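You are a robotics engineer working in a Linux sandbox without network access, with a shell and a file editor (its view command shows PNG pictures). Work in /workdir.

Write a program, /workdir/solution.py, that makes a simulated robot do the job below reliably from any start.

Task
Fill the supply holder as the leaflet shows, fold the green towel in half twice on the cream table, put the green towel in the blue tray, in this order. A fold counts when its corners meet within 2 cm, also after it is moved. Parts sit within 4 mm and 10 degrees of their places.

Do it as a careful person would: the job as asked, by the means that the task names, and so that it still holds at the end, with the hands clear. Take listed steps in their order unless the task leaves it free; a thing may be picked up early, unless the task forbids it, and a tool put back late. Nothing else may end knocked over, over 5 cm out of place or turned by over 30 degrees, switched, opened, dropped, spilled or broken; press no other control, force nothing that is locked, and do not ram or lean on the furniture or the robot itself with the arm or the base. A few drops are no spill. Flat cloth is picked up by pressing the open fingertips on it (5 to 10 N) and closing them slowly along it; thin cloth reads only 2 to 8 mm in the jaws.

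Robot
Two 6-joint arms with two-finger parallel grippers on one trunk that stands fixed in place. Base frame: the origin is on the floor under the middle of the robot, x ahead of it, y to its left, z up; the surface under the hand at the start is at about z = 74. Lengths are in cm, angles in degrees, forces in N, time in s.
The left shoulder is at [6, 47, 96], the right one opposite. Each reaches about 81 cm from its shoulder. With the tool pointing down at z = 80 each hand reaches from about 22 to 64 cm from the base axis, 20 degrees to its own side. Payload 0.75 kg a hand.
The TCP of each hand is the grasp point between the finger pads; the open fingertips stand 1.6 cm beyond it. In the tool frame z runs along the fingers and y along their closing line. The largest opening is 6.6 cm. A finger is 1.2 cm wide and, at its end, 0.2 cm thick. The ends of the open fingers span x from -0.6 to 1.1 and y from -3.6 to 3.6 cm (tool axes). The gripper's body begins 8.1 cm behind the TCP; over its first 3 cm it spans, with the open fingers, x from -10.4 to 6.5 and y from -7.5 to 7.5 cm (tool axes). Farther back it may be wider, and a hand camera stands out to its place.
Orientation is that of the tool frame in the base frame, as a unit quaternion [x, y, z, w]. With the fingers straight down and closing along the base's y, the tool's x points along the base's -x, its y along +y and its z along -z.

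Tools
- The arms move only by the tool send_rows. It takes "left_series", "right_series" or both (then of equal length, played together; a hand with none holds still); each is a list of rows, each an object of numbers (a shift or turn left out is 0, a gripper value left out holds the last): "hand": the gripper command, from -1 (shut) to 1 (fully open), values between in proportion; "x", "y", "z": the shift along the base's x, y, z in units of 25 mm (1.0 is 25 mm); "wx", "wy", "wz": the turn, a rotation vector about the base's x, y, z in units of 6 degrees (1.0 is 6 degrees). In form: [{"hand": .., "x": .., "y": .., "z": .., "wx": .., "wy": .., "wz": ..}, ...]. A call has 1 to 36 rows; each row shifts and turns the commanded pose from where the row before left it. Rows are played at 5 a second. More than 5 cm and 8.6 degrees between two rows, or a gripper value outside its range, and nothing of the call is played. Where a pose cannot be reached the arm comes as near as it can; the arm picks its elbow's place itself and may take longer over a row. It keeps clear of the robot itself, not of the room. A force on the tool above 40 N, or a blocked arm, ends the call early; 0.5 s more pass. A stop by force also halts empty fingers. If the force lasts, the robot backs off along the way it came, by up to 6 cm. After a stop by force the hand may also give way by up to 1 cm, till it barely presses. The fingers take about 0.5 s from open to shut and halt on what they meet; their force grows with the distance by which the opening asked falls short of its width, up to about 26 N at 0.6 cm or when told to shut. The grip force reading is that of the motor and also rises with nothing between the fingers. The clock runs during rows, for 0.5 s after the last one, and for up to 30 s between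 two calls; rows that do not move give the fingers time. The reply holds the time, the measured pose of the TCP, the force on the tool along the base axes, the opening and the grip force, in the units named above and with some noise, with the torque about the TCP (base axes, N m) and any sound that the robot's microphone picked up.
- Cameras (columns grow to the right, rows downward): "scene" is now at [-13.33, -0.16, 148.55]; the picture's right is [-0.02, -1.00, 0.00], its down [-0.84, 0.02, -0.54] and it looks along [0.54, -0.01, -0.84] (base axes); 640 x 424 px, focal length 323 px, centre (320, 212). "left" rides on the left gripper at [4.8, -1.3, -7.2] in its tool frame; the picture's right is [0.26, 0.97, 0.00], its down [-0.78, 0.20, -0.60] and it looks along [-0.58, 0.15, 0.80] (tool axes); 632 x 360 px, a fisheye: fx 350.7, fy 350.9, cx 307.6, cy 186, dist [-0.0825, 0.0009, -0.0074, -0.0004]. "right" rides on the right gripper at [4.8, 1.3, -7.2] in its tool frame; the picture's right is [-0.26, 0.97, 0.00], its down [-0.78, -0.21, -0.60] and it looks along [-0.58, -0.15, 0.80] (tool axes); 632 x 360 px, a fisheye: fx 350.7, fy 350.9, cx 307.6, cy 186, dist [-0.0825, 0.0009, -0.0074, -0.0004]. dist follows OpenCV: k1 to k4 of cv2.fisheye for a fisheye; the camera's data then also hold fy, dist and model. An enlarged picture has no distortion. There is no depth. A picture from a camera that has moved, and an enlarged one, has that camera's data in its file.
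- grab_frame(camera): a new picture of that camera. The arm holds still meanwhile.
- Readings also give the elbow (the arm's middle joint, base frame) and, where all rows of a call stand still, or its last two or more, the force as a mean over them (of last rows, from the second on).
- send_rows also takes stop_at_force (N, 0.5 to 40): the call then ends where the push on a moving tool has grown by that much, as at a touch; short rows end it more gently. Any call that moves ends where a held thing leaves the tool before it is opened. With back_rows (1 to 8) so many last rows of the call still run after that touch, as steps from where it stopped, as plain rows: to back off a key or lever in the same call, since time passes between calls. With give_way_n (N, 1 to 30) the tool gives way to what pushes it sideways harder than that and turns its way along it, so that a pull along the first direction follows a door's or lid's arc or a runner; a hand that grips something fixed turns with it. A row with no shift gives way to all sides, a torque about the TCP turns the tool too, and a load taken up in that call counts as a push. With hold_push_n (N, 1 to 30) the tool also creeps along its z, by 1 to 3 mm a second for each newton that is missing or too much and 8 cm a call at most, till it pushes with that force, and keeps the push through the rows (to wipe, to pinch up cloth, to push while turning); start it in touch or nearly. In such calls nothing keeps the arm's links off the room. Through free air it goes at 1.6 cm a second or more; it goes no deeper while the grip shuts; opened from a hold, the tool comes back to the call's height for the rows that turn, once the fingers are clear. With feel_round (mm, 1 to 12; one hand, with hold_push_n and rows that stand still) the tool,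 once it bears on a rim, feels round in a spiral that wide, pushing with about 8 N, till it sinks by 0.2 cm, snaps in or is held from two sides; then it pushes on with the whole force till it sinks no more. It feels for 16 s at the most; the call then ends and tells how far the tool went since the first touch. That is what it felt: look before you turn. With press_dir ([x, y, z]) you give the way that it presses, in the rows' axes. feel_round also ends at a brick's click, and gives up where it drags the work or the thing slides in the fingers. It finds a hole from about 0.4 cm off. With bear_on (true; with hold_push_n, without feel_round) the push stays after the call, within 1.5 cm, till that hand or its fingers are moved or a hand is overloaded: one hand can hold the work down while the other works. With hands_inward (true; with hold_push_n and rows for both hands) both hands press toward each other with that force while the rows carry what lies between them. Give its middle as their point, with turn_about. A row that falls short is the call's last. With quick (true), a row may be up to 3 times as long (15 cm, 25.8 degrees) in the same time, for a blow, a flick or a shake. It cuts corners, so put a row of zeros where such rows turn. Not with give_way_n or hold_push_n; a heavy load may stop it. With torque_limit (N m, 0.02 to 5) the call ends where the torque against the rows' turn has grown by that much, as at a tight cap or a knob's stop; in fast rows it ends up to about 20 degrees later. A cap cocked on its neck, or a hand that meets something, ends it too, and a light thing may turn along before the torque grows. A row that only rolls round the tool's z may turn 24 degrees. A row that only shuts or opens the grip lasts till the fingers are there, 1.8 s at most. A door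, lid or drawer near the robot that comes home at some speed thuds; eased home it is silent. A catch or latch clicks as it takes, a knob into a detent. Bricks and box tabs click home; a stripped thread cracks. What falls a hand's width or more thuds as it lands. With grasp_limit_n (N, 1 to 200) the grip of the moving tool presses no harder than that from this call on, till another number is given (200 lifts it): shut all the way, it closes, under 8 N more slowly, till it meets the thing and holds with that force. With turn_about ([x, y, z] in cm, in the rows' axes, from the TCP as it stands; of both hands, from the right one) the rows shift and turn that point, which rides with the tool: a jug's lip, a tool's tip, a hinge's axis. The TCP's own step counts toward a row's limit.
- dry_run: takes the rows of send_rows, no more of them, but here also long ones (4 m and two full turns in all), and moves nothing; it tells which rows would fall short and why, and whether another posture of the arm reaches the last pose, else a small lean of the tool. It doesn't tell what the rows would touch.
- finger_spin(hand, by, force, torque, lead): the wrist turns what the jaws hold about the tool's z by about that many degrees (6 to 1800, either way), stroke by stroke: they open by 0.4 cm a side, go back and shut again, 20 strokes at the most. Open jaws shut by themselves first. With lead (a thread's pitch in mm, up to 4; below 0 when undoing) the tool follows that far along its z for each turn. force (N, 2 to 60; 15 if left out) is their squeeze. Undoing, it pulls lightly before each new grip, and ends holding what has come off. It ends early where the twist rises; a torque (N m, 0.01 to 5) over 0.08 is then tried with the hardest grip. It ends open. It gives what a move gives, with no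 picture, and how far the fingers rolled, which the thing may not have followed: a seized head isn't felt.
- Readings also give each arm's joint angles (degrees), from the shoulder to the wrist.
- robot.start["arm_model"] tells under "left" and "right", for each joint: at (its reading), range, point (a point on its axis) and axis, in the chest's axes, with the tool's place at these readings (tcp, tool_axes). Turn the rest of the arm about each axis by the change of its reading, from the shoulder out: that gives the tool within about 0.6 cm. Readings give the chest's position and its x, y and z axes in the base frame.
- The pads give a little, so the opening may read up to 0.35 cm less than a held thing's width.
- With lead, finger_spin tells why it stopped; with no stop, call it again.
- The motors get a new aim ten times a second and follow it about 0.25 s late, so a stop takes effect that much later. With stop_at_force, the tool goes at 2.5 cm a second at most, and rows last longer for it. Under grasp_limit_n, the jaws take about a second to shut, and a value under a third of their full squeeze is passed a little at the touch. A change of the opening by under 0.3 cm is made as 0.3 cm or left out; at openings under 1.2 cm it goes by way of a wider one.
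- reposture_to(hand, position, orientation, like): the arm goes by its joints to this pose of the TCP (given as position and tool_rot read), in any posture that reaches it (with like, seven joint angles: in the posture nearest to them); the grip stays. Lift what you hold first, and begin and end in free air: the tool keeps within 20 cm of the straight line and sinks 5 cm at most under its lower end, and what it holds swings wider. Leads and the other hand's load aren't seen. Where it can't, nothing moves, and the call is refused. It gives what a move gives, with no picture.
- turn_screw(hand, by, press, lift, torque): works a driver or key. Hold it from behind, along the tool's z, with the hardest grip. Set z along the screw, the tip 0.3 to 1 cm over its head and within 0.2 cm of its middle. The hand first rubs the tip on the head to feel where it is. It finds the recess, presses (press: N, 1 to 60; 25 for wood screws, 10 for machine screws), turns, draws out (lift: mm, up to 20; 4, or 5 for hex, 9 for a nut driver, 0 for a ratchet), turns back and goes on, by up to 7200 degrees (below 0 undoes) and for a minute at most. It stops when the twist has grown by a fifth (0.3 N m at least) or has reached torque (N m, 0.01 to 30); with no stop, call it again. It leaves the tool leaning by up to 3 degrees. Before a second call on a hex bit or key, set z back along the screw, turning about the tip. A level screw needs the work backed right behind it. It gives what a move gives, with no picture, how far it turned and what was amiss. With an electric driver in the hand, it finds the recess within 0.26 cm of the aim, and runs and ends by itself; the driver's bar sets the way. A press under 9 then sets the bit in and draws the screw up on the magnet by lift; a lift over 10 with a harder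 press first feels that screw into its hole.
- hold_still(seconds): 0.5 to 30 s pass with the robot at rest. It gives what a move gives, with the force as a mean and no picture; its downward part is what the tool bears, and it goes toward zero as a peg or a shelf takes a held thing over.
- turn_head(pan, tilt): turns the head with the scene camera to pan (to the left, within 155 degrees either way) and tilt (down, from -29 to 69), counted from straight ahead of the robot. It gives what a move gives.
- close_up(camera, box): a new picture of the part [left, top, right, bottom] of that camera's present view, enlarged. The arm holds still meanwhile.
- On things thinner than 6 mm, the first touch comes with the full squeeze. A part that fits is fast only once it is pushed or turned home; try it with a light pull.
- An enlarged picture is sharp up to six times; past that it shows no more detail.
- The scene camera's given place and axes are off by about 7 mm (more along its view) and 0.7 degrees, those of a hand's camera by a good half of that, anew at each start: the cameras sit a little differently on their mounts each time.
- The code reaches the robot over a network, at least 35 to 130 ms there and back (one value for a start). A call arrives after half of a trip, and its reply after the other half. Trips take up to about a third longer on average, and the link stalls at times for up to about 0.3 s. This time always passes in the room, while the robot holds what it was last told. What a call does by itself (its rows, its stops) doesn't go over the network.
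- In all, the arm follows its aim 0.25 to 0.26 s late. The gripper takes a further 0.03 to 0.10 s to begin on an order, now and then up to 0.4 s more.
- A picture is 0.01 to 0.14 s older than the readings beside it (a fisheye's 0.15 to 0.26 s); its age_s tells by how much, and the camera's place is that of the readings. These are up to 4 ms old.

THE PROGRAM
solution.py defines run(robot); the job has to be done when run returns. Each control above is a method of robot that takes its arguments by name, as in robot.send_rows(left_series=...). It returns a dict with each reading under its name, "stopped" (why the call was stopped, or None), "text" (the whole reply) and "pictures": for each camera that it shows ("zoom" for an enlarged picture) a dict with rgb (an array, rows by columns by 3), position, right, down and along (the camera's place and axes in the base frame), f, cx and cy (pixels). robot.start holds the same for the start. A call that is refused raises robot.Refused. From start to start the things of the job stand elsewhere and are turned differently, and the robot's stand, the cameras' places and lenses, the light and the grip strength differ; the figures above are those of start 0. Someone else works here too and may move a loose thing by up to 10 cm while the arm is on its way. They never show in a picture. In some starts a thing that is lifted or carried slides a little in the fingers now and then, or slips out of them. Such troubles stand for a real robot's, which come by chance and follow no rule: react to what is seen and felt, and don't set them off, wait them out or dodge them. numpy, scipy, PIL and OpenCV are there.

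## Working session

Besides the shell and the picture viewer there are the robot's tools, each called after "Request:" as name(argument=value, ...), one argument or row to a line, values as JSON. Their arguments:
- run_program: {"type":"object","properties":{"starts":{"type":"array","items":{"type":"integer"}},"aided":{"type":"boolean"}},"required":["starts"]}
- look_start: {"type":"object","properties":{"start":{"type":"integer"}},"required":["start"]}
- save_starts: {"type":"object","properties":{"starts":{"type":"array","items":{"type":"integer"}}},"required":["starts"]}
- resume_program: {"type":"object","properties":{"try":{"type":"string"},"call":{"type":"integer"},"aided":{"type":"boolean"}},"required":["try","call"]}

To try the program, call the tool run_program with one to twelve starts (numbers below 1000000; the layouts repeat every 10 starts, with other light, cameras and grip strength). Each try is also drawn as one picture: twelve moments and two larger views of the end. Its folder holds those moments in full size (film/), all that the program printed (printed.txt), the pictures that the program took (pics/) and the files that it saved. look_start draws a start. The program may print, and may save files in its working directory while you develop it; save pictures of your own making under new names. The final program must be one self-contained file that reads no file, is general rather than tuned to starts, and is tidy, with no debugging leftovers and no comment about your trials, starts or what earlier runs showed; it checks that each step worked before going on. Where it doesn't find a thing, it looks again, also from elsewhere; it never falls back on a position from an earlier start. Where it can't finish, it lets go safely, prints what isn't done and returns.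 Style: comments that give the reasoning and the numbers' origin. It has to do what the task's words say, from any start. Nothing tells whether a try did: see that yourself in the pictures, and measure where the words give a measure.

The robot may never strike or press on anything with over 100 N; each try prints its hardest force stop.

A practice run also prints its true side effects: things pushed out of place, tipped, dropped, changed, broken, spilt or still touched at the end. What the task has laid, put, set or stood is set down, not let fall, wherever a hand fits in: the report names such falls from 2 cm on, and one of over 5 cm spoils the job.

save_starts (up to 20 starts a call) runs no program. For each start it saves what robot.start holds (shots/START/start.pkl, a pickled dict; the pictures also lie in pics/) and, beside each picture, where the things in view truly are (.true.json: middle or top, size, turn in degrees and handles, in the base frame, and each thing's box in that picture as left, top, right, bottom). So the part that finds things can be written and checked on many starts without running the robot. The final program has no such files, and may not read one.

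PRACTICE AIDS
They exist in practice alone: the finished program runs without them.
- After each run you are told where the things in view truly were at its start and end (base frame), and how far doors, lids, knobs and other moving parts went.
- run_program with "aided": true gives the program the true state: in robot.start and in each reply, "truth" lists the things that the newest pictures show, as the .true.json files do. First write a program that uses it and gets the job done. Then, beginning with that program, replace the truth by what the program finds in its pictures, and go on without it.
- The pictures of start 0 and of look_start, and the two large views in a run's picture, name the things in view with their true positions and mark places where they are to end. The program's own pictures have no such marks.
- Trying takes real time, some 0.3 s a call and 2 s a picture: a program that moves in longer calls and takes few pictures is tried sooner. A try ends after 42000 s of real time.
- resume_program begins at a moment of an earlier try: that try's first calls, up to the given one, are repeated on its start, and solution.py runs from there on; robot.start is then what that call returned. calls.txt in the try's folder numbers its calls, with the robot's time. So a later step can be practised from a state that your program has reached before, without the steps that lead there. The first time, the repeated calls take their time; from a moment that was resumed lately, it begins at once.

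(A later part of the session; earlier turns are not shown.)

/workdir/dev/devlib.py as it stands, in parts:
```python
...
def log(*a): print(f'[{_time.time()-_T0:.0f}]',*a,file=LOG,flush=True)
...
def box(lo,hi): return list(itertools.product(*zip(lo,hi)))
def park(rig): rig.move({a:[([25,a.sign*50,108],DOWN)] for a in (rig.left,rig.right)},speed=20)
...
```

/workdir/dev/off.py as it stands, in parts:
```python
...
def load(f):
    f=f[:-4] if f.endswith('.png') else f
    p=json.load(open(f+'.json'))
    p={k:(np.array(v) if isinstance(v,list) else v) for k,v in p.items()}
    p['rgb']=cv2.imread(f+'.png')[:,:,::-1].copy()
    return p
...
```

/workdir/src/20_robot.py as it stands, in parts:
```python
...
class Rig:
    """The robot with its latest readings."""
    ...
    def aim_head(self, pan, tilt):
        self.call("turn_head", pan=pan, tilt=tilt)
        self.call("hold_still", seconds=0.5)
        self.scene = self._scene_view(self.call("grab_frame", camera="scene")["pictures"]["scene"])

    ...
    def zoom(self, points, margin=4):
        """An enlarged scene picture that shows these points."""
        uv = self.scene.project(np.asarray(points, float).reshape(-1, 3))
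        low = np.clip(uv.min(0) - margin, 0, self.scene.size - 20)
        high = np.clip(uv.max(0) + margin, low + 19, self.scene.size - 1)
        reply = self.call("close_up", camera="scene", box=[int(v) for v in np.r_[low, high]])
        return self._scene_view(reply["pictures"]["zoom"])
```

```bash
cd /workdir; cat src/30_calib.py dev/devlib.py; cat build.sh dev/mk.sh dev/show.sh dev/off.py
```

```text
# ---------------------------------------------------------------- where the hands truly are

def greenness(rgb):
    """How far green exceeds both other colours: about 0.16 on the towel's checks, 0 on table and tray."""
    c = blur(rgb, 0.7)
    return np.clip((c[..., 1] - np.maximum(c[..., 0], c[..., 2])) / (c.sum(2) + 30), 0, 1)


def dark_mask(view):
    """The black fingers (and the lens's dark corners) in a hand picture."""
    value = blur(view.rgb, 1.0).max(2)
    grey = value - blur(view.rgb, 1.0).min(2) < 0.33 * value + 6
    dark = (value < 0.42 * np.percentile(value, 90)) & grey
    return cv2.morphologyEx(dark.astype(np.uint8), cv2.MORPH_OPEN, disc(1))


def find_mount(arm, view):
    """Correct the hand camera's place on its mount from where the two fingertips show. False if they don't."""
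    pos, axes = arm.pose()
    tips = pos + np.array([[0.6, s * (arm.width / 2 + 0.06), TIP] for s in (-1, 1)]) @ axes.T
    _, labels = cv2.connectedComponents(dark_mask(view))
    seen = []
    for tip, side in zip(tips, (-1, 1)):
        expected = view.project(tip)
        inner = view.project(tip + axes @ [0, side * 0.7, -2.5]).astype(int)  # well inside that finger
        label = labels[inner[1], inner[0]]
        pixels = np.argwhere(labels == label)[:, ::-1]
        pixels = pixels[norm(pixels - expected) < 45]
        if label == 0 or len(pixels) < 100:
            return False
        outward = unit(view.project(tip + axes @ [0.1, -side * 0.04, 0]) - expected)
        seen.append(pixels[np.argsort(pixels @ outward)[-3:]].mean(0))
    fit = least_squares(lambda d: (view.project(tips - axes @ d) - seen).ravel(), np.zeros(3))
    if np.abs(fit.fun).max() > 3.5 or norm(arm.mount + fit.x) > 1.2:
        return False
    arm.mount = arm.mount + fit.x
    return True


def match_towel(view, tcp, plan, pattern, span):
    """Move a hand camera till its picture of the flat towel matches pattern (greenness on plan).

    All turns up to span degrees are tried, since the checks repeat. Returns (correlation, change).
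    """
    uv = np.dstack(np.meshgrid(np.arange(6, view.size[0] - 6, 4), np.arange(4, view.size[1] - 4, 4))).reshape(-1, 2)
    clear = cv2.dilate(dark_mask(view), disc(7))[uv[:, 1], uv[:, 0]] == 0
    uv = uv[clear & (view.rays(uv)[:, 2] < -0.55)]
    rays, green = view.rays(uv), greenness(view.rgb)

    def standard(values):
        return (values - values.mean(-1, keepdims=True)) / (values.std(-1, keepdims=True) + 1e-6)

    def hits(change, every):
        turn = rot(change[:3])
        origin, d = tcp + turn @ (view.pos - tcp) + change[3:], rays[::every] @ turn.T
        return plan.index(origin + d * (plan.z - origin[2]) / d[:, 2:])

    def refine(change, reference, seen, every):
        def misfit(x):
            return standard(sample(reference, hits(x, every))) - seen

        def slopes(x):  # wide differences: the look-up resolves 1/32 pixel only
            return np.column_stack([(misfit(x + e) - misfit(x - e)) / (2 * e.max())
                                    for e in np.diag([0.1] * 3 + [0.03] * 3)])
        fit = least_squares(misfit, change, slopes, loss="soft_l1", f_scale=0.5, max_nfev=25, x_scale=[3] * 3 + [1] * 3)
        return 1 - np.mean(fit.fun ** 2) / 2, fit.x

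    coarse, seen = blur(pattern, 0.35 / plan.cell), standard(sample(blur(green, 4), uv[::5]))
    shifts = np.array(list(itertools.product(np.arange(-2, 2.1), repeat=2)))
    candidates = []
    for turn in itertools.product(np.arange(-span, span + 0.1, 2), repeat=3):
        scores = standard(sample(coarse, hits(np.r_[turn, 0, 0, 0], 5) + shifts[:, None] / plan.cell)) @ seen
        candidates.append((scores.max(), np.r_[turn, shifts[scores.argmax()], 0]))
    candidates.sort(key=lambda c: -c[0])
    _, best = max((refine(c, coarse, seen, 5) for _, c in candidates[:8]), key=lambda c: c[0])
    return refine(best, blur(pattern, 0.1 / plan.cell), standard(sample(blur(green, 1), uv)), 1)

# ---- dev helpers
import pickle as _pickle
LOG=open('log.txt','w')
np.set_printoptions(precision=2,suppress=True,linewidth=200)
import time as _time
_T0=_time.time()
def log(*a): print(f'[{_time.time()-_T0:.0f}]',*a,file=LOG,flush=True)
def truth(rig,name):
    for t in rig.state.get('truth',[]):
        if t['name']==name: return t
def tw(rig):
    t=truth(rig,'green towel')
    if not t: return 'no towel'
    c=np.array(t['own_corners'])
    return f"{c.tolist()} open {t.get('lies_open')} top {t.get('top_z')}"
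def st(arm):
    p,R=arm.pose()
    return f"{arm.side} t={arm.rig.state['t']} p={p} w={rotvec(R@DOWN.T)} F={arm.reading('force')} width={arm.width} gf={arm.reading('gripper_force')}"
def lean(arm,p,a):
    d=unit(np.array(p[:2])-arm.shoulder[:2]); return rot(np.array([d[1],-d[0],0])*a)
def box(lo,hi): return list(itertools.product(*zip(lo,hi)))
def park(rig): rig.move({a:[([25,a.sign*50,108],DOWN)] for a in (rig.left,rig.right)},speed=20)
def save_cal(rig,name):
    _pickle.dump({a.side:(a.sightings,a.weights,a.mount,a.model) for a in (rig.left,rig.right)}|{'scene':rig.scene,'shift':rig.scene_shift},open(name,'wb'))
def calibrate(rig):
    park(rig); rig.aim_head(5,50)
    c=np.array(truth(rig,'green towel')['centre'])
    sv=rig.zoom(box(c-[17,24,0],c+[17,24,0]))
    plan=Plan([15,-35],[85,35],0.1,74.1); ref=plan.draw(sv,greenness(sv.rgb))
    for arm in (rig.left,rig.right):
        for i,(dx,y,z,a) in enumerate([(-10,12,90,0),(6,12,85,20),(-11,15,83,0)]):
            p=[c[0]+dx,arm.sign*y,z]; arm.go((p,lean(arm,p,a)@DOWN))
            v,tcp=arm.look()
            if i==0:
                log('mount',find_mount(arm,v),arm.mount); v,tcp=arm.look()
            s,x=match_towel(v,tcp,plan,ref,9 if i==0 else 3); arm.correct(x); log(arm.side,s,x)
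        arm.go(([28,arm.sign*35,100],DOWN))
    return c,plan,ref
def corners(plan,ref):
    m=cv2.morphologyEx((ref>0.06).astype('u1'),cv2.MORPH_CLOSE,disc(12))
    cs=max(cv2.findContours(m,cv2.RETR_EXTERNAL,cv2.CHAIN_APPROX_NONE)[0],key=cv2.contourArea)[:,0]
    P=plan.place(cs)
    return np.array([P[np.argmax(P[:,:2]@d)] for d in ([-1,1],[-1,-1],[1,-1],[1,1])])
def upright(arm,p,yaw=0):
    for a in range(0,50,2):
        R=lean(arm,p,a)@rot([0,0,yaw])@DOWN
        y=unit(at(rot([0,0,yaw])[:,1],0)); z=unit(R[:,2]-y*(R[:,2]@y)); R=np.c_[np.cross(y,z),y,z]
        if arm.reaches(np.array(p)-TIP*z,R): return R
    return R

def load_cal(rig):
    import base64
    d=_pickle.loads(base64.b64decode(CAL))
    for a in (rig.left,rig.right): a.sightings,a.weights,a.mount,a.model=d[a.side]
    rig.scene=View.__new__(View); rig.scene.__dict__.update(d['scene']); rig.scene_shift=d['shift']
    return d
def save_cal(rig,name='cal.pkl',**k):
    sc=dict(rig.scene.__dict__); sc['rgb']=None
    _pickle.dump({a.side:(a.sightings,getattr(a,'weights',None),a.mount,a.model) for a in (rig.left,rig.right)}|{'scene':sc,'shift':rig.scene_shift}|k,open(name,'wb'))

def pinch2(rig,G,Rs,w,force=7,n=8,above=4):
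    tcp={a:at(G[a],74.1)-TIP*Rs[a][:,2] for a in G}
    rig.move({a:[(tcp[a]+[0,0,above],Rs[a])] for a in G},opening=w,speed=20)
    rig.move({a:[(tcp[a]+[0,0,1.0],Rs[a])] for a in G},speed=8)
    rig.move({a:[(tcp[a]+[0,0,0.7],Rs[a])] for a in G})
    rows=[{}]*6+[{'hand':hand_value(x)} for x in np.linspace(w,0,n+1)[1:]]+[{}]*1
    r=rig.call('send_rows',**{a.side+'_series':rows for a in G},hold_push_n=force,press_dir=[0,0,-1])
    if r['stopped']: rig.call('send_rows',**{a.side+'_series':[{'hand':-1}] for a in G})
    log('shut',[(a.pose()[0]+TIP*a.pose()[1][:,2]-G[a],a.width) for a in G],str(r['stopped'])[:20])
def carry(rig,paths,speed=12):
    for _ in range(4):
        s=rig.move(paths,speed=speed)
        if not s: return
        a=next(iter(paths)); k=int(np.argmin([norm(p-a.pose()[0]) for p,_ in paths[a]]))
        log('stop',s[:60],k,[b.width for b in paths])
        paths={b:v[min(k+1,len(v)-1):] for b,v in paths.items()}
def tool(yaw,lean=0):
    return rot([0,0,yaw])@rot([0,-lean,0])@DOWN
def least_lean(arm,p,yaw):
    for a in range(0,50,2):
        R=tool(yaw,a)
        if arm.reaches(np.array(p)-TIP*R[:,2],R): break
    return a
def fold_err(rig):
    t=truth(rig,'green towel');c=np.array(t['own_corners']);return f"L {c[3]-c[0]} R {c[2]-c[1]} open {t['lies_open']} top {t['top_z']}"
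def resumed(robot):
    import base64
    d=_pickle.loads(base64.b64decode(CAL))
    if 'arm_model' not in robot.start: robot.start['arm_model']={k:d[k][3] for k in ('left','right')}
    rig=Rig(robot); load_cal(rig); return rig,d
def tips(p,R): return (np.asarray(p,float)-TIP*R[:,2],R)
def cs(rig):
    t=truth(rig,'green towel');c=np.array(t['own_corners']);return f"{c.round(1).tolist()} max {norm(c[:,None]-c[None]).max():.1f} top {t['top_z']}"
def tipof(a):
    p,R=a.pose(); return p+TIP*R[:,2]
def follow(arm,poses,speed=12):
    for p in poses:
        for k in range(3):
            s=arm.go(p,speed=speed); miss=norm(arm.pose()[0]-p[0])
            if miss<2.5: break
            log('short',miss,s,arm.rig.state['text'][:400])
def sweep(arm,edge,inward,w=5.5,gap=1.0,tilt=3,force=7,n=10,keep=1.0,shot=None,flip=1,**kw):
    u=unit(at(inward,0)); y=u*flip; R=np.c_[np.cross(y,-UP),y,-UP]; R=rot(np.cross(u,UP)*tilt)@R
    mid=at(edge,74.1)+u*(w/2-gap)
    arm.go(tips(mid+[0,0,5],R),opening=w,speed=20)
    arm.go(tips(mid+[0,0,1.5],R),speed=8); arm.go(tips(mid+[0,0,1.0],R))
    opt=dict(hold_push_n=force,press_dir=[0,0,-1],**kw)
    arm.send([{}]*6,bear_on=True,**opt); log('down',tipof(arm)-mid,st(arm),arm.reading('ft_torque'))
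    ws=np.linspace(w,0,n+1)[1:]
    rows=[{'hand':hand_value(x),**row(u*keep*w/2/n)} for x in ws]
    if shot:
        arm.send(rows[:n//2],bear_on=True,**opt); shot('half'); log(tipof(arm)-mid,arm.width); rows=rows[n//2:]
    arm.send(rows+[{}],**opt); log('shut',tipof(arm)-mid,st(arm))
    return R
def lv(arm):
    F=np.array(arm.reading('force'));T=np.array(arm.reading('ft_torque'));p,R=arm.pose()
    return f"tip {tipof(arm)} w {rotvec(R@DOWN.T)} Fz {F[2]} lever {100*(T@R[:,0])/max(F[2],1):.1f}"
def cpinch(arm,G,R,w=6.5,n=12,force=7,level=False):
    G=at(G,74.1)
    arm.go(tips(G+[0,0,5],R),opening=w,speed=20)
    arm.go(tips(G+[0,0,1.5],R),speed=8); arm.go(tips(G+[0,0,1.0],R))
    opt=dict(hold_push_n=force,press_dir=[0,0,-1])
    arm.send([{}]*6,bear_on=True,**opt); log('down',lv(arm))
    if level:
        arm.send([{}]*6,give_way_n=level,**opt); log('level',lv(arm))
    arm.send([{'hand':hand_value(x)} for x in np.linspace(w,0,n+1)[1:]]+[{}],**opt); log('shut',tipof(arm)-G,arm.width)
#!/bin/bash
# [CAL=file.pkl] build.sh [extra dev files...]: concatenates the sources into solution.py
cd /workdir
if [ $# -gt 0 ]; then cat src/[1-8]*.py dev/devlib.py "$@" > solution.py; else cat src/*.py > solution.py; fi
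if [ -n "$CAL" ]; then echo "CAL='$(base64 -w0 $CAL)'" >> solution.py; fi
python3 -c "import ast;ast.parse(open('solution.py').read())"
#!/bin/bash
# mk.sh cal exp 'python overriding P'
cd /workdir; echo "$3" > /tmp/P.py; CAL=$1 ./build.sh $2 /tmp/P.py
#!/bin/bash
# show.sh n cols scale : logs and zoom montage of the last n runs
cd /workdir; F=""
for R in $(ls -d runs/* | tail -$1); do echo $R; cut -c1-${W:-200} $R/log.txt; tail -3 $R/printed.txt 2>/dev/null| cut -c1-300; F="$F $(ls $R/pics/*zoom.png | tail -${K:-4})"; done
python3 mont.py pics/a.png $2 $3 $F; date
import numpy as np, cv2, json, pickle
from scipy.spatial.transform import Rotation as Rot
from scipy.optimize import least_squares
np.set_printoptions(precision=2,suppress=True,linewidth=200)
def load(f):
    f=f[:-4] if f.endswith('.png') else f
    p=json.load(open(f+'.json'))
    p={k:(np.array(v) if isinstance(v,list) else v) for k,v in p.items()}
    p['rgb']=cv2.imread(f+'.png')[:,:,::-1].copy()
    return p
def save(f,rgb): cv2.imwrite(f,np.ascontiguousarray(rgb[:,:,::-1]))
```

```bash
cd /workdir; cat dev/exp4.py; echo ------; cat dev/exp12.py; echo ------; cat dev/exp13.py; echo -----; cat dev/ik.py; echo ----; cat dev/fit_holder.py
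```

```text
def run(robot):
    rig,d=resumed(robot); C=d['C']+np.array([[0,.6,0],[0,0,0],[.3,0,0],[.3,.6,0]]); c=d['c']
    shot=lambda s:(rig.zoom(box(c-[22,24,0],c+[15,24,10])),log(s,tw(rig)))
    L,R=rig.left,rig.right
    G={L:(C[3]+C[0])/2+[0,-P['iy'],0],R:(C[2]+C[1])/2+[0,P['iy'],0]}
    Rs={a:tool(-a.sign*90) for a in G}; log(P)
    pinch2(rig,G,Rs,P['w'],n=P['n'])
    shot('pinched')
    def path(pts): return {a:[tips([x,G[a][1]-a.sign*P['slack'],74+z],rot([0,-l,0])@Rs[a]) for x,z,l in pts] for a in G}
    xm=c[0]; xe=P['xe']
    carry(rig,path([(xm,6,0),(xm,15,0),(xe+2,14,0)])); shot('up'); log([a.width for a in G])
    carry(rig,path([(xe-2,10,10),(xe-7,5,20),(xe-11,2,30),(xe-13,1.5,30)])); shot('laid'); log([a.width for a in G])
    rig.call('send_rows',left_series=[{'hand':hand_value(P['wo'])},{}],right_series=[{'hand':hand_value(P['wo'])},{}])
    rig.move({a:[(a.pose()[0]+[-4,0,2.5],a.pose()[1]),(a.pose()[0]+[-4,0,10],Rs[a]),([32,a.sign*38,98],Rs[a])] for a in G},speed=22)
    shot('end'); log(fold_err(rig)); save_cal(rig,C=C,c=c)
------
def run(robot):
    rig,d=resumed(robot); OFF=np.array([-0.2,-1.0,0])
    shot=lambda s:(rig.zoom(box([28,-10,74],[48,20,82])),log(s,cs(rig)))
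    own=lambda:np.array(truth(rig,'green towel')['own_corners'])+OFF
    A=rig.left; log(P); C=own()
    l=(C[0]+C[3])/2;r=(C[1]+C[2])/2; u=unit(at(l-r,0)); ex=np.array([u[1],-u[0],0])
    E=l-6.7*ex; E[1]=max(C[0][1],C[3][1])-0.5
    R0=sweep(A,E,-u,flip=-1,**P['sw']); log(cs(rig))
    if A.width<0.25: return
    x=E[0]
    T=lambda y,z,l=0:tips([x,y,74+z],rot([-l,0,0])@DOWN)
    log(A.go(*[T(*p) for p in P['drag']],speed=12)); shot('dragged'); log(A.width,tipof(A))
    C=own(); ye=(C[1][1]+C[2][1])/2; x=(C[1][0]+C[2][0])/2-6.7
    log(A.go(*[T(ye+a,b,c) for a,b,c in P['over']],speed=12)); shot('laid'); log(A.width,tipof(A)-OFF)
    A.grip(P['wo'],rows=2); shot('open')
    A.go(*[T(ye+a,b,c) for a,b,c in P['push']],speed=10); shot('pushed'); log(tipof(A)-OFF)
    A.go(T(ye,10,30),([32,38,98],DOWN),speed=22)
    shot('end'); rig.zoom(box([30,ye-3,74],[46,ye+8,77])); save_cal(rig)
------
def run(robot):
    rig,d=resumed(robot); OFF=np.array([-0.2,-1.0,0])
    own=lambda:np.array(truth(rig,'green towel')['own_corners'])+OFF
    A=rig.right; log(P); C=own(); fl=P['fl']
    E=C.mean(0)-[P['ix'],0,0]; E[1]=C[:,1].min()+0.3
    near=lambda s:(rig.zoom(box(E-[9,6,0],E+[7,14,5])),log(s,cs(rig)))
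    shot=lambda s:(rig.zoom(box([32,-44,74],[58,-20,80])),log(s,cs(rig)))
    if fl: A.go(([36,-22,95],tool(90)),speed=22)
    R0=sweep(A,E,[0,1,0],flip=-1 if fl else 1,**P['sw']); log(cs(rig))
    if A.width<0.3: return
    T=lambda x,y,z,yaw,l=0:tips([x,y,74+z],rot([0,0,yaw])@rot([l,0,0])@rot([0,0,fl])@DOWN)
    for seg in P['path']:
        log(A.go(*[T(*p) for p in seg],speed=12)); shot('seg'); log(A.width,tipof(A)-OFF)
    A.grip(6.6,rows=3); shot('open'); p,Rr=A.pose()
    A.go((p-5*Rr[:,2]+[0,0,1],Rr),(p-8*Rr[:,2]+[0,0,12],Rr),speed=15)
    shot('end')
-----
import sys,pickle,numpy as np
sys.path.insert(0,'/workdir')
src=''.join(open(f'/workdir/src/{n}').read() for n in ('10_geometry.py','20_robot.py'))
exec(src)
np.set_printoptions(precision=1,suppress=True,linewidth=200)
class Rb: start=pickle.load(open('/workdir/shots/1/start.pkl','rb'))
rig=Rig(Rb)
def tips(p,R): return (np.asarray(p,float)-TIP*R[:,2],R)
def track(arm,poses,show=True):
    ang=np.array(arm.reading('joint angles'),float); p0,R0,_=arm._kinematics(ang); out=[]
    for p1,R1 in poses:
        w=rotvec(R1@R0.T)
        for s in np.linspace(0,1,12)[1:]:
            pos,axes=p0+(p1-p0)*s,rot(w*s)@R0
            for _ in range(30):
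                tcp,tool,J=arm._kinematics(ang); miss=np.r_[rotvec(axes@tool.T),pos-tcp]
                if norm(miss)<.05: break
                st=np.linalg.solve(J.T@J+1e-4*np.eye(6),J.T@miss); ang[arm.JOINTS]+=st/max(1,abs(st).max()/10)
        p0,R0=p1,R1; out.append(ang.copy())
        if show: print(p1,ang,round(norm(miss),1))
    return out
if __name__=='__main__':
    for fl in (0,180):
      for xt in (40,55):
        print('flip',fl,xt)
        T=lambda x,y,z,yaw,l=0:tips([x+xt-45,y,74+z],rot([0,0,yaw])@rot([l,0,0])@rot([0,0,fl])@DOWN)
        pre=[T(38,-10,15,-90*(fl>0)+180*(fl>0)*0,0)] if False else []
        if fl: pre=[tips([38,-10,90],rot([0,0,90])@DOWN)]
        track(rig.right,pre+[T(38,-3,0,0,4),T(46,-16,24,-45,10),T(54,-34,23,-90,15),T(49,-34,12,-90,30),T(44,-34,8,-90,40),T(40,-34,5.5,-90,48)])
----
import sys; sys.path.insert(0,'dev')
from off import *
from scipy.ndimage import map_coordinates
def camR(p):
    R=np.c_[p['right'],p['down'],p['along']]; u,_,v=np.linalg.svd(R); return u@v
def projc(p,C):
    if 'dist' in p:
        r=np.hypot(C[:,0],C[:,1])+1e-9; th=np.arctan2(r,C[:,2]); k=p['dist']
        s=th*(1+k[0]*th**2+k[1]*th**4+k[2]*th**6+k[3]*th**8)/r
        return np.c_[p['cx']+p['f']*s*C[:,0],p['cy']+p['fy']*s*C[:,1]]
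    return np.c_[p['cx']+p['f']*C[:,0]/C[:,2],p['cy']+p['f']*C[:,1]/C[:,2]]
names='W D hb hr dr xp yp r1 r2 r3 xg yg rg hg xs ys rt'.split()
s0=np.array([21,12,0.8,2.2,5.8,2.9,7.3,1.75,2.05,2.4,9.2,7.3,0.52,4.6,11.1,3.65,0.3])
def model(s,c):
    W,D,hb,hr,dr,xp,yp,r1,r2,r3,xg,yg,rg,hg,xs,ys,rt=s
    P=[];T=[];V=[]
    def line(a,b,n,vis=True):
        a=np.array(a,float);b=np.array(b,float);t=np.linspace(0.06,0.94,n)[:,None]
        P.append(a+t*(b-a));T.append(np.tile((b-a)/np.linalg.norm(b-a),(n,1)));V.append(np.full(n,vis))
    def circ(x,y,z,r,n,vis=None):
        a=np.arange(n)*2*np.pi/n;Q=np.c_[x+r*np.cos(a),y+r*np.sin(a),np.full(n,z)]
        P.append(Q);T.append(np.c_[-np.sin(a),np.cos(a),0*a]);V.append(np.ones(n,bool) if vis is None else vis(Q))
    w=W/2
    line([0,-w,hr],[0,w,hr],40);line([0,-w,0],[0,w,0],40,c[0]<-3)
    line([D,-w,hb],[D,w,hb],40);line([dr,-w,hr],[dr,w,hr],20)
    for g in (-1,1):
        line([0,g*w,hr],[dr,g*w,hr],12);line([dr+1.5,g*w,hb],[D,g*w,hb],10);line([0,g*w,0],[D,g*w,0],10,g*c[1]>w+5)
    for y,r in ((yp,r1),(0,r2),(-yp,r3)):
        circ(xp,y,hr,r,40)
        def vis(Q):
            X=Q+(c-Q)*((hr-hb)/(c[2]-hb)); return np.hypot(X[:,0]-xp,X[:,1]-y)<r-0.3
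        circ(xp,y,hb,r,40,vis)
    for y in (yg,0,-yg):
        d=np.array([xg-c[0],y-c[1]]);L=np.linalg.norm(d);d/=L;a=np.arcsin(rg/L);
        for g in (-1,1):
            n=g*np.array([-d[1],d[0]])*np.cos(a)-d*np.sin(a)
            line([xg+rg*n[0],y+rg*n[1],hb+0.3],[xg+rg*n[0],y+rg*n[1],hg-0.6],8)
        circ(xg,y,hg,rt,10)
        circ(xg,y,hb,rg,12,lambda Q:(Q[:,:2]-[xg,y])@d<-0.2)
    for y in (ys,-ys): circ(xs,y,hb+0.05,0.3,8)
    return np.vstack(P),np.vstack(T),np.concatenate(V)
def pose(p,x):  # camera pose in the holder frame
    return Rot.from_rotvec(x[:3]).as_matrix()@p['R0'],p['c0']+x[3:]
def uv(p,x,s,P=None):
    R,c=pose(p,x)
    if P is None: P=model(s,c)[0]
    return projc(p,(P-c)@R)
def measure(p,x,s,rng):
    R,c=pose(p,x);P,T,V=model(s,c)
    u=uv(p,x,s,P);t=uv(p,x,s,P+0.01*T)-u;t/=np.linalg.norm(t,axis=1)[:,None];n=np.c_[-t[:,1],t[:,0]]
    k=np.arange(-rng-1,rng+1.01,0.5);prof=0
    for o in (-1.5,0,1.5):
        Q=u[:,None]+k[None,:,None]*n[:,None]+o*t[:,None]
        prof=prof+cv2.remap(p['im'],Q[...,0].astype('f4'),Q[...,1].astype('f4'),cv2.INTER_CUBIC)/3
    g=np.linalg.norm(prof[:,2:]-prof[:,:-2],axis=2);kk=k[1:-1]
    i=np.argmax((g*np.exp(-0.5*(kk/rng)**2))[:,1:-1],1)+1;r=np.arange(len(i))
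    a,b,cc=g[r,i-1],g[r,i],g[r,i+1];off=kk[i]+0.5*np.clip(0.5*(a-cc)/(a-2*b+cc-1e-9),-1,1)
    h,w=p['im'].shape[:2]
    ok=V&(b>4)&(b>=a)&(b>=cc)&(u[:,0]>5)&(u[:,0]<w-5)&(u[:,1]>3)&(u[:,1]<h-3)&(cv2.remap(p['occ'],u[None,:,0].astype('f4'),u[None,:,1].astype('f4'),cv2.INTER_NEAREST)[0]==0)
    return u+off[:,None]*n,n,ok
D='runs/004_start0/pics/'
fs=['006_zoom','071_left','074_left','078_left','081_left','085_left','088_left','092_left','095_left']
ps=[load(D+f) for f in fs]
H=np.array([48.47,36.2,74]);RH=Rot.from_euler('z',0.75,degrees=True).as_matrix()
occ=np.max([p['rgb'].max(2) for p in ps[1:]],0)<75
for p in ps:
    p['im']=cv2.GaussianBlur(p['rgb'].astype('f4'),(0,0),0.7);p['R0']=RH.T@camR(p);p['c0']=RH.T@(p['position']-H)
    p['occ']=cv2.dilate(occ.astype('u1'),np.ones((9,9))) if 'dist' in p else np.zeros(p['im'].shape[:2],'u1')
X=np.zeros((len(ps),6));s=s0.copy()
for j,p in enumerate(ps):
    if j:
        gx=cv2.Sobel(cv2.GaussianBlur(p['im'],(0,0),2).mean(2),-1,1,0);gy=cv2.Sobel(cv2.GaussianBlur(p['im'],(0,0),2).mean(2),-1,0,1)
        gx[p['occ']>0]=0;gy[p['occ']>0]=0
        best=(-1,)
        P,T,V=model(s,p['c0']);P=P[V];T=T[V]
        for yaw in np.radians(np.arange(-6,7,2)):
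          for dx in np.arange(-3,3,.25):
            for dy in np.arange(-3,3,.25):
                x=np.array([0,0,yaw,dx,dy,0]);u=uv(p,x,s,P);t=uv(p,x,s,P+0.01*T)-u;t/=np.linalg.norm(t,axis=1)[:,None]
                f=lambda im:cv2.remap(im,u[None,:,0].astype('f4'),u[None,:,1].astype('f4'),cv2.INTER_NEAREST)[0]
                sc=np.minimum(np.abs(f(gx)*t[:,1]-f(gy)*t[:,0]),30).sum()
                if sc>best[0]:best=(sc,x)
        X[j]=best[1]
    for rng in (14,10,8,6,4,4,3):
        m,n,ok=measure(p,X[j],s,rng)
        X[j]=least_squares(lambda x:((uv(p,x,s)-m)*n).sum(1)[ok],X[j],loss='cauchy',f_scale=rng/4).x
for rng in (5,4,3,3,2,2):
    M=[measure(p,x,s,rng) for p,x in zip(ps,X)]
    def res(v):
        ss=v[:len(s)];xs=v[len(s):].reshape(-1,6)
        r=[((uv(p,x,ss)-m)*n).sum(1)[ok] for p,x,(m,n,ok) in zip(ps,xs,M)]
        return np.concatenate(r+[(ss-s0)*1.0,np.full(100,(ss[0]-21))*30])
    o=least_squares(res,np.r_[s,X.ravel()],loss='cauchy',f_scale=0.7);s=o.x[:len(s)];X=o.x[len(s):].reshape(-1,6)
print({k:round(float(v),3) for k,v in zip(names,s)},np.median(np.abs(o.fun)))
ims=[]
for f,p,x in zip(fs,ps,X):
    R,c=pose(p,x)
    tcp=np.array([0,0,0.]) if 'dist' not in p else np.array([[.26,.97,0],[-.78,.2,-.6],[-.58,.15,.8]])@np.array([-4.8,1.3,7.2])
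    print(f,'rot err',np.degrees(x[:3]),'cam err',x[3:],'tcp err',c+R@tcp-p['c0']-p['R0']@tcp)
    im=p['rgb'].copy();m,n,ok=measure(p,x,s,2)
    for a,k in zip(uv(p,x,s),ok):
        if k: cv2.circle(im,(int(a[0]*16),int(a[1]*16)),10,(0,255,255),-1,cv2.LINE_AA,4)
    ims.append(cv2.copyMakeBorder(im,0,424-im.shape[0],0,640-im.shape[1],0))
save('pics/a.png',np.vstack([np.hstack([ims[0],ims[3]]),np.hstack([ims[4],ims[7]])]))
```

View /workdir/start0/pics/000_scene.png

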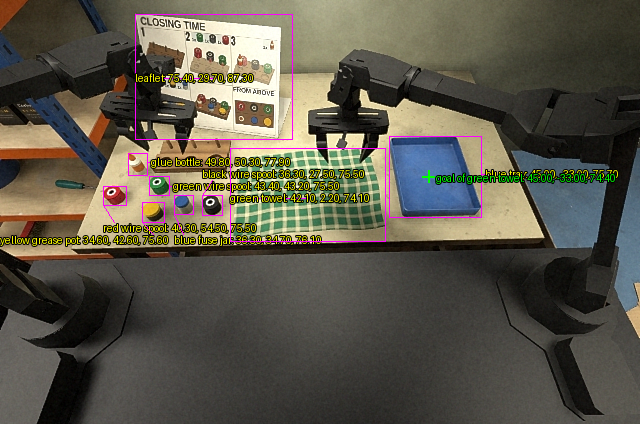

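```bash
cd /workdir; ls shots/0 shots/0/pics; python3 - <<'E'
import json
for s in range(10):
    t=json.load(open(f'shots/{s}/pics/000_scene.true.json'))
    t=t if isinstance(t,list) else t.get('things',t)
    print(s)
    for x in t:
        print('   ',{k:v for k,v in x.items() if k not in('box',)} if s==0 else (x['name'],x.get('centre',x.get('top')),x.get('turn',x.get('yaw'))))
E
ls runs/002_start0/pics runs/003_start0/pics runs/003_start1/pics runs/002_start2/pics
```

```text
shots/0:
pics
start.pkl

shots/0/pics:
000_left.json
000_left.png
000_left.true.json
000_right.json
000_right.png
000_right.true.json
000_scene.json
000_scene.png
000_scene.true.json
0
    {'name': 'green wire spool', 'centre': [43.4, 43.2, 75.5], 'size': [4.4, 4.4, 3.0], 'yaw': -92.0, 'tilt': 0, 'foot_top_z': [74.0, 77.0]}
    {'name': 'red wire spool', 'centre': [40.3, 54.5, 75.5], 'size': [4.4, 4.4, 3.0], 'yaw': -176.0, 'tilt': 0, 'foot_top_z': [74.0, 77.0]}
    {'name': 'black wire spool', 'centre': [36.3, 27.5, 75.5], 'size': [4.4, 4.4, 3.0], 'yaw': -26.0, 'tilt': 0, 'foot_top_z': [74.0, 77.0]}
    {'name': 'glue bottle', 'centre': [49.8, 50.3, 77.9], 'size': [3.0, 3.0, 7.8], 'yaw': -51.0, 'tilt': 0, 'foot_top_z': [74.0, 81.8]}
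    {'name': 'blue fuse jar', 'centre': [36.3, 34.7, 76.1], 'size': [3.6, 3.6, 4.2], 'yaw': -118.0, 'tilt': 0, 'foot_top_z': [74.0, 78.2]}
    {'name': 'yellow grease pot', 'centre': [34.6, 42.6, 75.6], 'size': [4.3, 4.3, 3.3], 'yaw': 12.0, 'tilt': 0, 'foot_top_z': [74.0, 77.3]}
    {'name': 'green towel', 'centre': [42.1, 2.2, 74.1], 'corners': [[29.5, -18.2, 74.1], [57.2, -16.9, 74.1], [53.8, 23.1, 74.1], [26.1, 21.8, 74.1]], 'top_z': 74.2, 'own_corners': [[26.1, 21.8, 74.1], [29.5, -18.2, 74.1], [57.2, -16.9, 74.1], [53.8, 23.1, 74.1]], 'lies_open': 1.0}
    {'name': 'cream table', 'top': [60.0, 1.5, 74.0], 'size': [118.0, 68.0], 'yaw': -90.0}
    {'name': 'towel tray', 'top': [45.0, -33.0, 74.4], 'size': [19.4, 25.4], 'yaw': -90.0}
    {'name': 'blue tray', 'centre': [45.0, -33.0, 75.7], 'size': [20.0, 26.0, 3.5], 'yaw': -90.0, 'tilt': 0, 'foot_top_z': [74.0, 77.5]}
    {'name': 'leaflet', 'centre': [75.4, 29.7, 87.3], 'size': [42.0, 19.3, 26.5], 'yaw': -102.0, 'tilt': 0, 'foot_top_z': [74.0, 100.5]}
1
    ('green wire spool', [42.2, 47.9, 75.5], -106.0)
    ('red wire spool', [43.5, 39.5, 75.5], 169.0)
    ('black wire spool', [41.1, 29.8, 75.5], 156.0)
    ('glue bottle', [32.7, 34.9, 77.9], -107.0)
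    ('blue fuse jar', [29.2, 43.0, 76.1], 176.0)
    ('yellow grease pot', [32.2, 53.2, 75.6], 138.0)
    ('green towel', [50.4, 0.6, 74.1], None)
    ('cream table', [60.0, 1.5, 74.0], -90.0)
    ('towel tray', [45.0, -33.0, 74.4], -90.0)
    ('blue tray', [45.0, -33.0, 75.7], -90.0)
2
    ('green wire spool', [55.9, 51.4, 75.5], 69.0)
    ('red wire spool', [49.5, 28.3, 75.5], -66.0)
    ('black wire spool', [38.4, 42.5, 75.5], -151.0)
    ('glue bottle', [38.4, 33.8, 77.9], 65.0)
    ('blue fuse jar', [33.7, 53.8, 76.1], 80.0)
    ('yellow grease pot', [43.2, 53.1, 75.6], -28.0)
    ('green towel', [51.9, 0.5, 74.1], None)
    ('cream table', [65.0, 1.5, 74.0], -90.0)
    ('towel tray', [50.0, -33.0, 74.4], -90.0)
    ('blue tray', [50.0, -33.0, 75.7], -90.0)
3
    ('green wire spool', [32.6, 54.3, 75.5], -175.0)
    ('red wire spool', [37.7, 35.2, 75.5], -91.0)
    ('black wire spool', [39.2, 27.8, 75.5], 89.0)
    ('glue bottle', [47.2, 51.1, 77.9], -42.0)
    ('blue fuse jar', [44.4, 42.1, 76.1], -132.0)
    ('yellow grease pot', [30.3, 42.2, 75.6], -99.0)
    ('green towel', [46.2, -1.3, 74.1], None)
    ('cream table', [60.0, 1.5, 74.0], -90.0)
    ('towel tray', [45.0, -33.0, 74.4], -90.0)
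    ('blue tray', [45.0, -33.0, 75.7], -90.0)
4
    ('green wire spool', [44.1, 29.9, 75.5], 84.0)
    ('red wire spool', [34.8, 27.6, 75.5], 148.0)
    ('black wire spool', [34.0, 43.8, 75.5], 72.0)
    ('glue bottle', [42.9, 53.7, 77.9], -149.0)
    ('blue fuse jar', [55.1, 51.4, 76.1], 86.0)
    ('yellow grease pot', [30.4, 36.1, 75.6], 148.0)
    ('green towel', [47.6, -1.1, 74.1], None)
    ('cream table', [60.0, 1.5, 74.0], -90.0)
    ('towel tray', [45.0, -33.0, 74.4], -90.0)
    ('blue tray', [45.0, -33.0, 75.7], -90.0)
5
    ('green wire spool', [48.8, 53.8, 75.5], -96.0)
    ('red wire spool', [43.6, 30.4, 75.5], 112.0)
    ('black wire spool', [36.6, 29.2, 75.5], -179.0)
    ('glue bottle', [39.0, 47.2, 77.9], -130.0)
    ('blue fuse jar', [27.7, 30.0, 76.1], -71.0)
    ('yellow grease pot', [38.2, 39.0, 75.6], 31.0)
    ('green towel', [50.7, 0.0, 74.1], None)
    ('cream table', [60.0, 1.5, 74.0], -90.0)
    ('towel tray', [45.0, -33.0, 74.4], -90.0)
    ('blue tray', [45.0, -33.0, 75.7], -90.0)
    ('leaflet', [80.8, 35.4, 87.3], -95.0)
6
    ('green wire spool', [37.6, 50.0, 75.5], 9.0)
    ('red wire spool', [33.7, 41.1, 75.5], 110.0)
    ('black wire spool', [39.0, 30.3, 75.5], -22.0)
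    ('glue bottle', [30.3, 33.9, 77.9], 122.0)
    ('blue fuse jar', [26.6, 51.7, 76.1], -160.0)
    ('yellow grease pot', [26.2, 41.6, 75.6], 119.0)
    ('green towel', [43.9, 1.6, 74.1], None)
    ('cream table', [55.0, 1.5, 74.0], -90.0)
    ('towel tray', [40.0, -33.0, 74.4], -90.0)
    ('blue tray', [40.0, -33.0, 75.7], -90.0)
    ('leaflet', [71.9, 22.1, 87.3], -93.0)
7
    ('green wire spool', [46.6, 47.5, 75.5], 171.0)
    ('red wire spool', [42.5, 29.1, 75.5], -100.0)
    ('black wire spool', [51.5, 30.7, 75.5], -166.0)
    ('glue bottle', [49.1, 37.0, 77.9], -175.0)
    ('blue fuse jar', [42.7, 37.4, 76.1], 32.0)
    ('yellow grease pot', [62.8, 51.9, 75.6], 32.0)
    ('green towel', [52.9, -1.1, 74.1], None)
    ('cream table', [70.0, 1.5, 74.0], -90.0)
    ('towel tray', [55.0, -33.0, 74.4], -90.0)
    ('blue tray', [55.0, -33.0, 75.7], -90.0)
8
    ('green wire spool', [39.7, 51.2, 75.5], 84.0)
    ('red wire spool', [38.2, 42.1, 75.5], 133.0)
    ('black wire spool', [41.4, 32.9, 75.5], 86.0)
    ('glue bottle', [31.3, 30.3, 77.9], 83.0)
    ('blue fuse jar', [29.2, 47.0, 76.1], -40.0)
    ('yellow grease pot', [50.6, 53.5, 75.6], 106.0)
    ('green towel', [48.8, 1.0, 74.1], None)
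    ('cream table', [60.0, 1.5, 74.0], -90.0)
    ('towel tray', [45.0, -33.0, 74.4], -90.0)
    ('blue tray', [45.0, -33.0, 75.7], -90.0)
    ('leaflet', [74.4, 31.2, 87.3], -90.0)
9
    ('green wire spool', [34.6, 45.2, 75.5], -155.0)
    ('red wire spool', [45.6, 41.2, 75.5], 103.0)
    ('black wire spool', [43.0, 30.3, 75.5], 171.0)
    ('glue bottle', [30.0, 38.4, 77.9], 22.0)
    ('blue fuse jar', [39.7, 55.8, 76.1], 141.0)
    ('yellow grease pot', [34.4, 28.7, 75.6], -28.0)
    ('green towel', [44.9, -0.4, 74.1], None)
    ('cream table', [60.0, 1.5, 74.0], -90.0)
    ('towel tray', [45.0, -33.0, 74.4], -90.0)
    ('blue tray', [45.0, -33.0, 75.7], -90.0)
runs/002_start0/pics:
000_left.json
000_left.png
000_right.json
000_right.png
000_scene.json
000_scene.png
003_scene.json
003_scene.png
004_zoom.json
004_zoom.png

runs/002_start2/pics:
000_left.json
000_left.png
000_right.json
000_right.png
000_scene.json
000_scene.png
003_scene.json
003_scene.png
004_zoom.json
004_zoom.png

runs/003_start0/pics:
000_left.json
000_left.png
000_right.json
000_right.png
000_scene.json
000_scene.png
003_scene.json
003_scene.png
004_zoom.json
004_zoom.png
005_zoom.json
005_zoom.png

runs/003_start1/pics:
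000_left.json
000_left.png
000_right.json
000_right.png
000_scene.json
000_scene.png
003_scene.json
003_scene.png
004_zoom.json
004_zoom.png
005_zoom.json
005_zoom.png
```

```bash
cd /workdir; cat > dev/exp15.py <<'E'
def run(robot):
    rig=Rig(robot); park(rig); rig.aim_head(5,50)
    T=rig.state.get('truth'); _pickle.dump(T,open('truth.pkl','wb'))
    g=lambda n:next((t for t in T if t['name']==n),None)
    tx=g('cream table')['top'][0]
    rig.zoom(box([tx-36,18,74],[tx+12,60,80]))
    l=g('leaflet')
    if l:
        c=np.array(l['centre']); rig.zoom(box(c-[8,23,14],c+[8,23,14]))
    c=np.array(g('green towel')['centre']); rig.zoom(box(c-[17,24,0],c+[17,24,0]))
    log(T)
E
./build.sh dev/exp15.py
```

```text
(no output)
```

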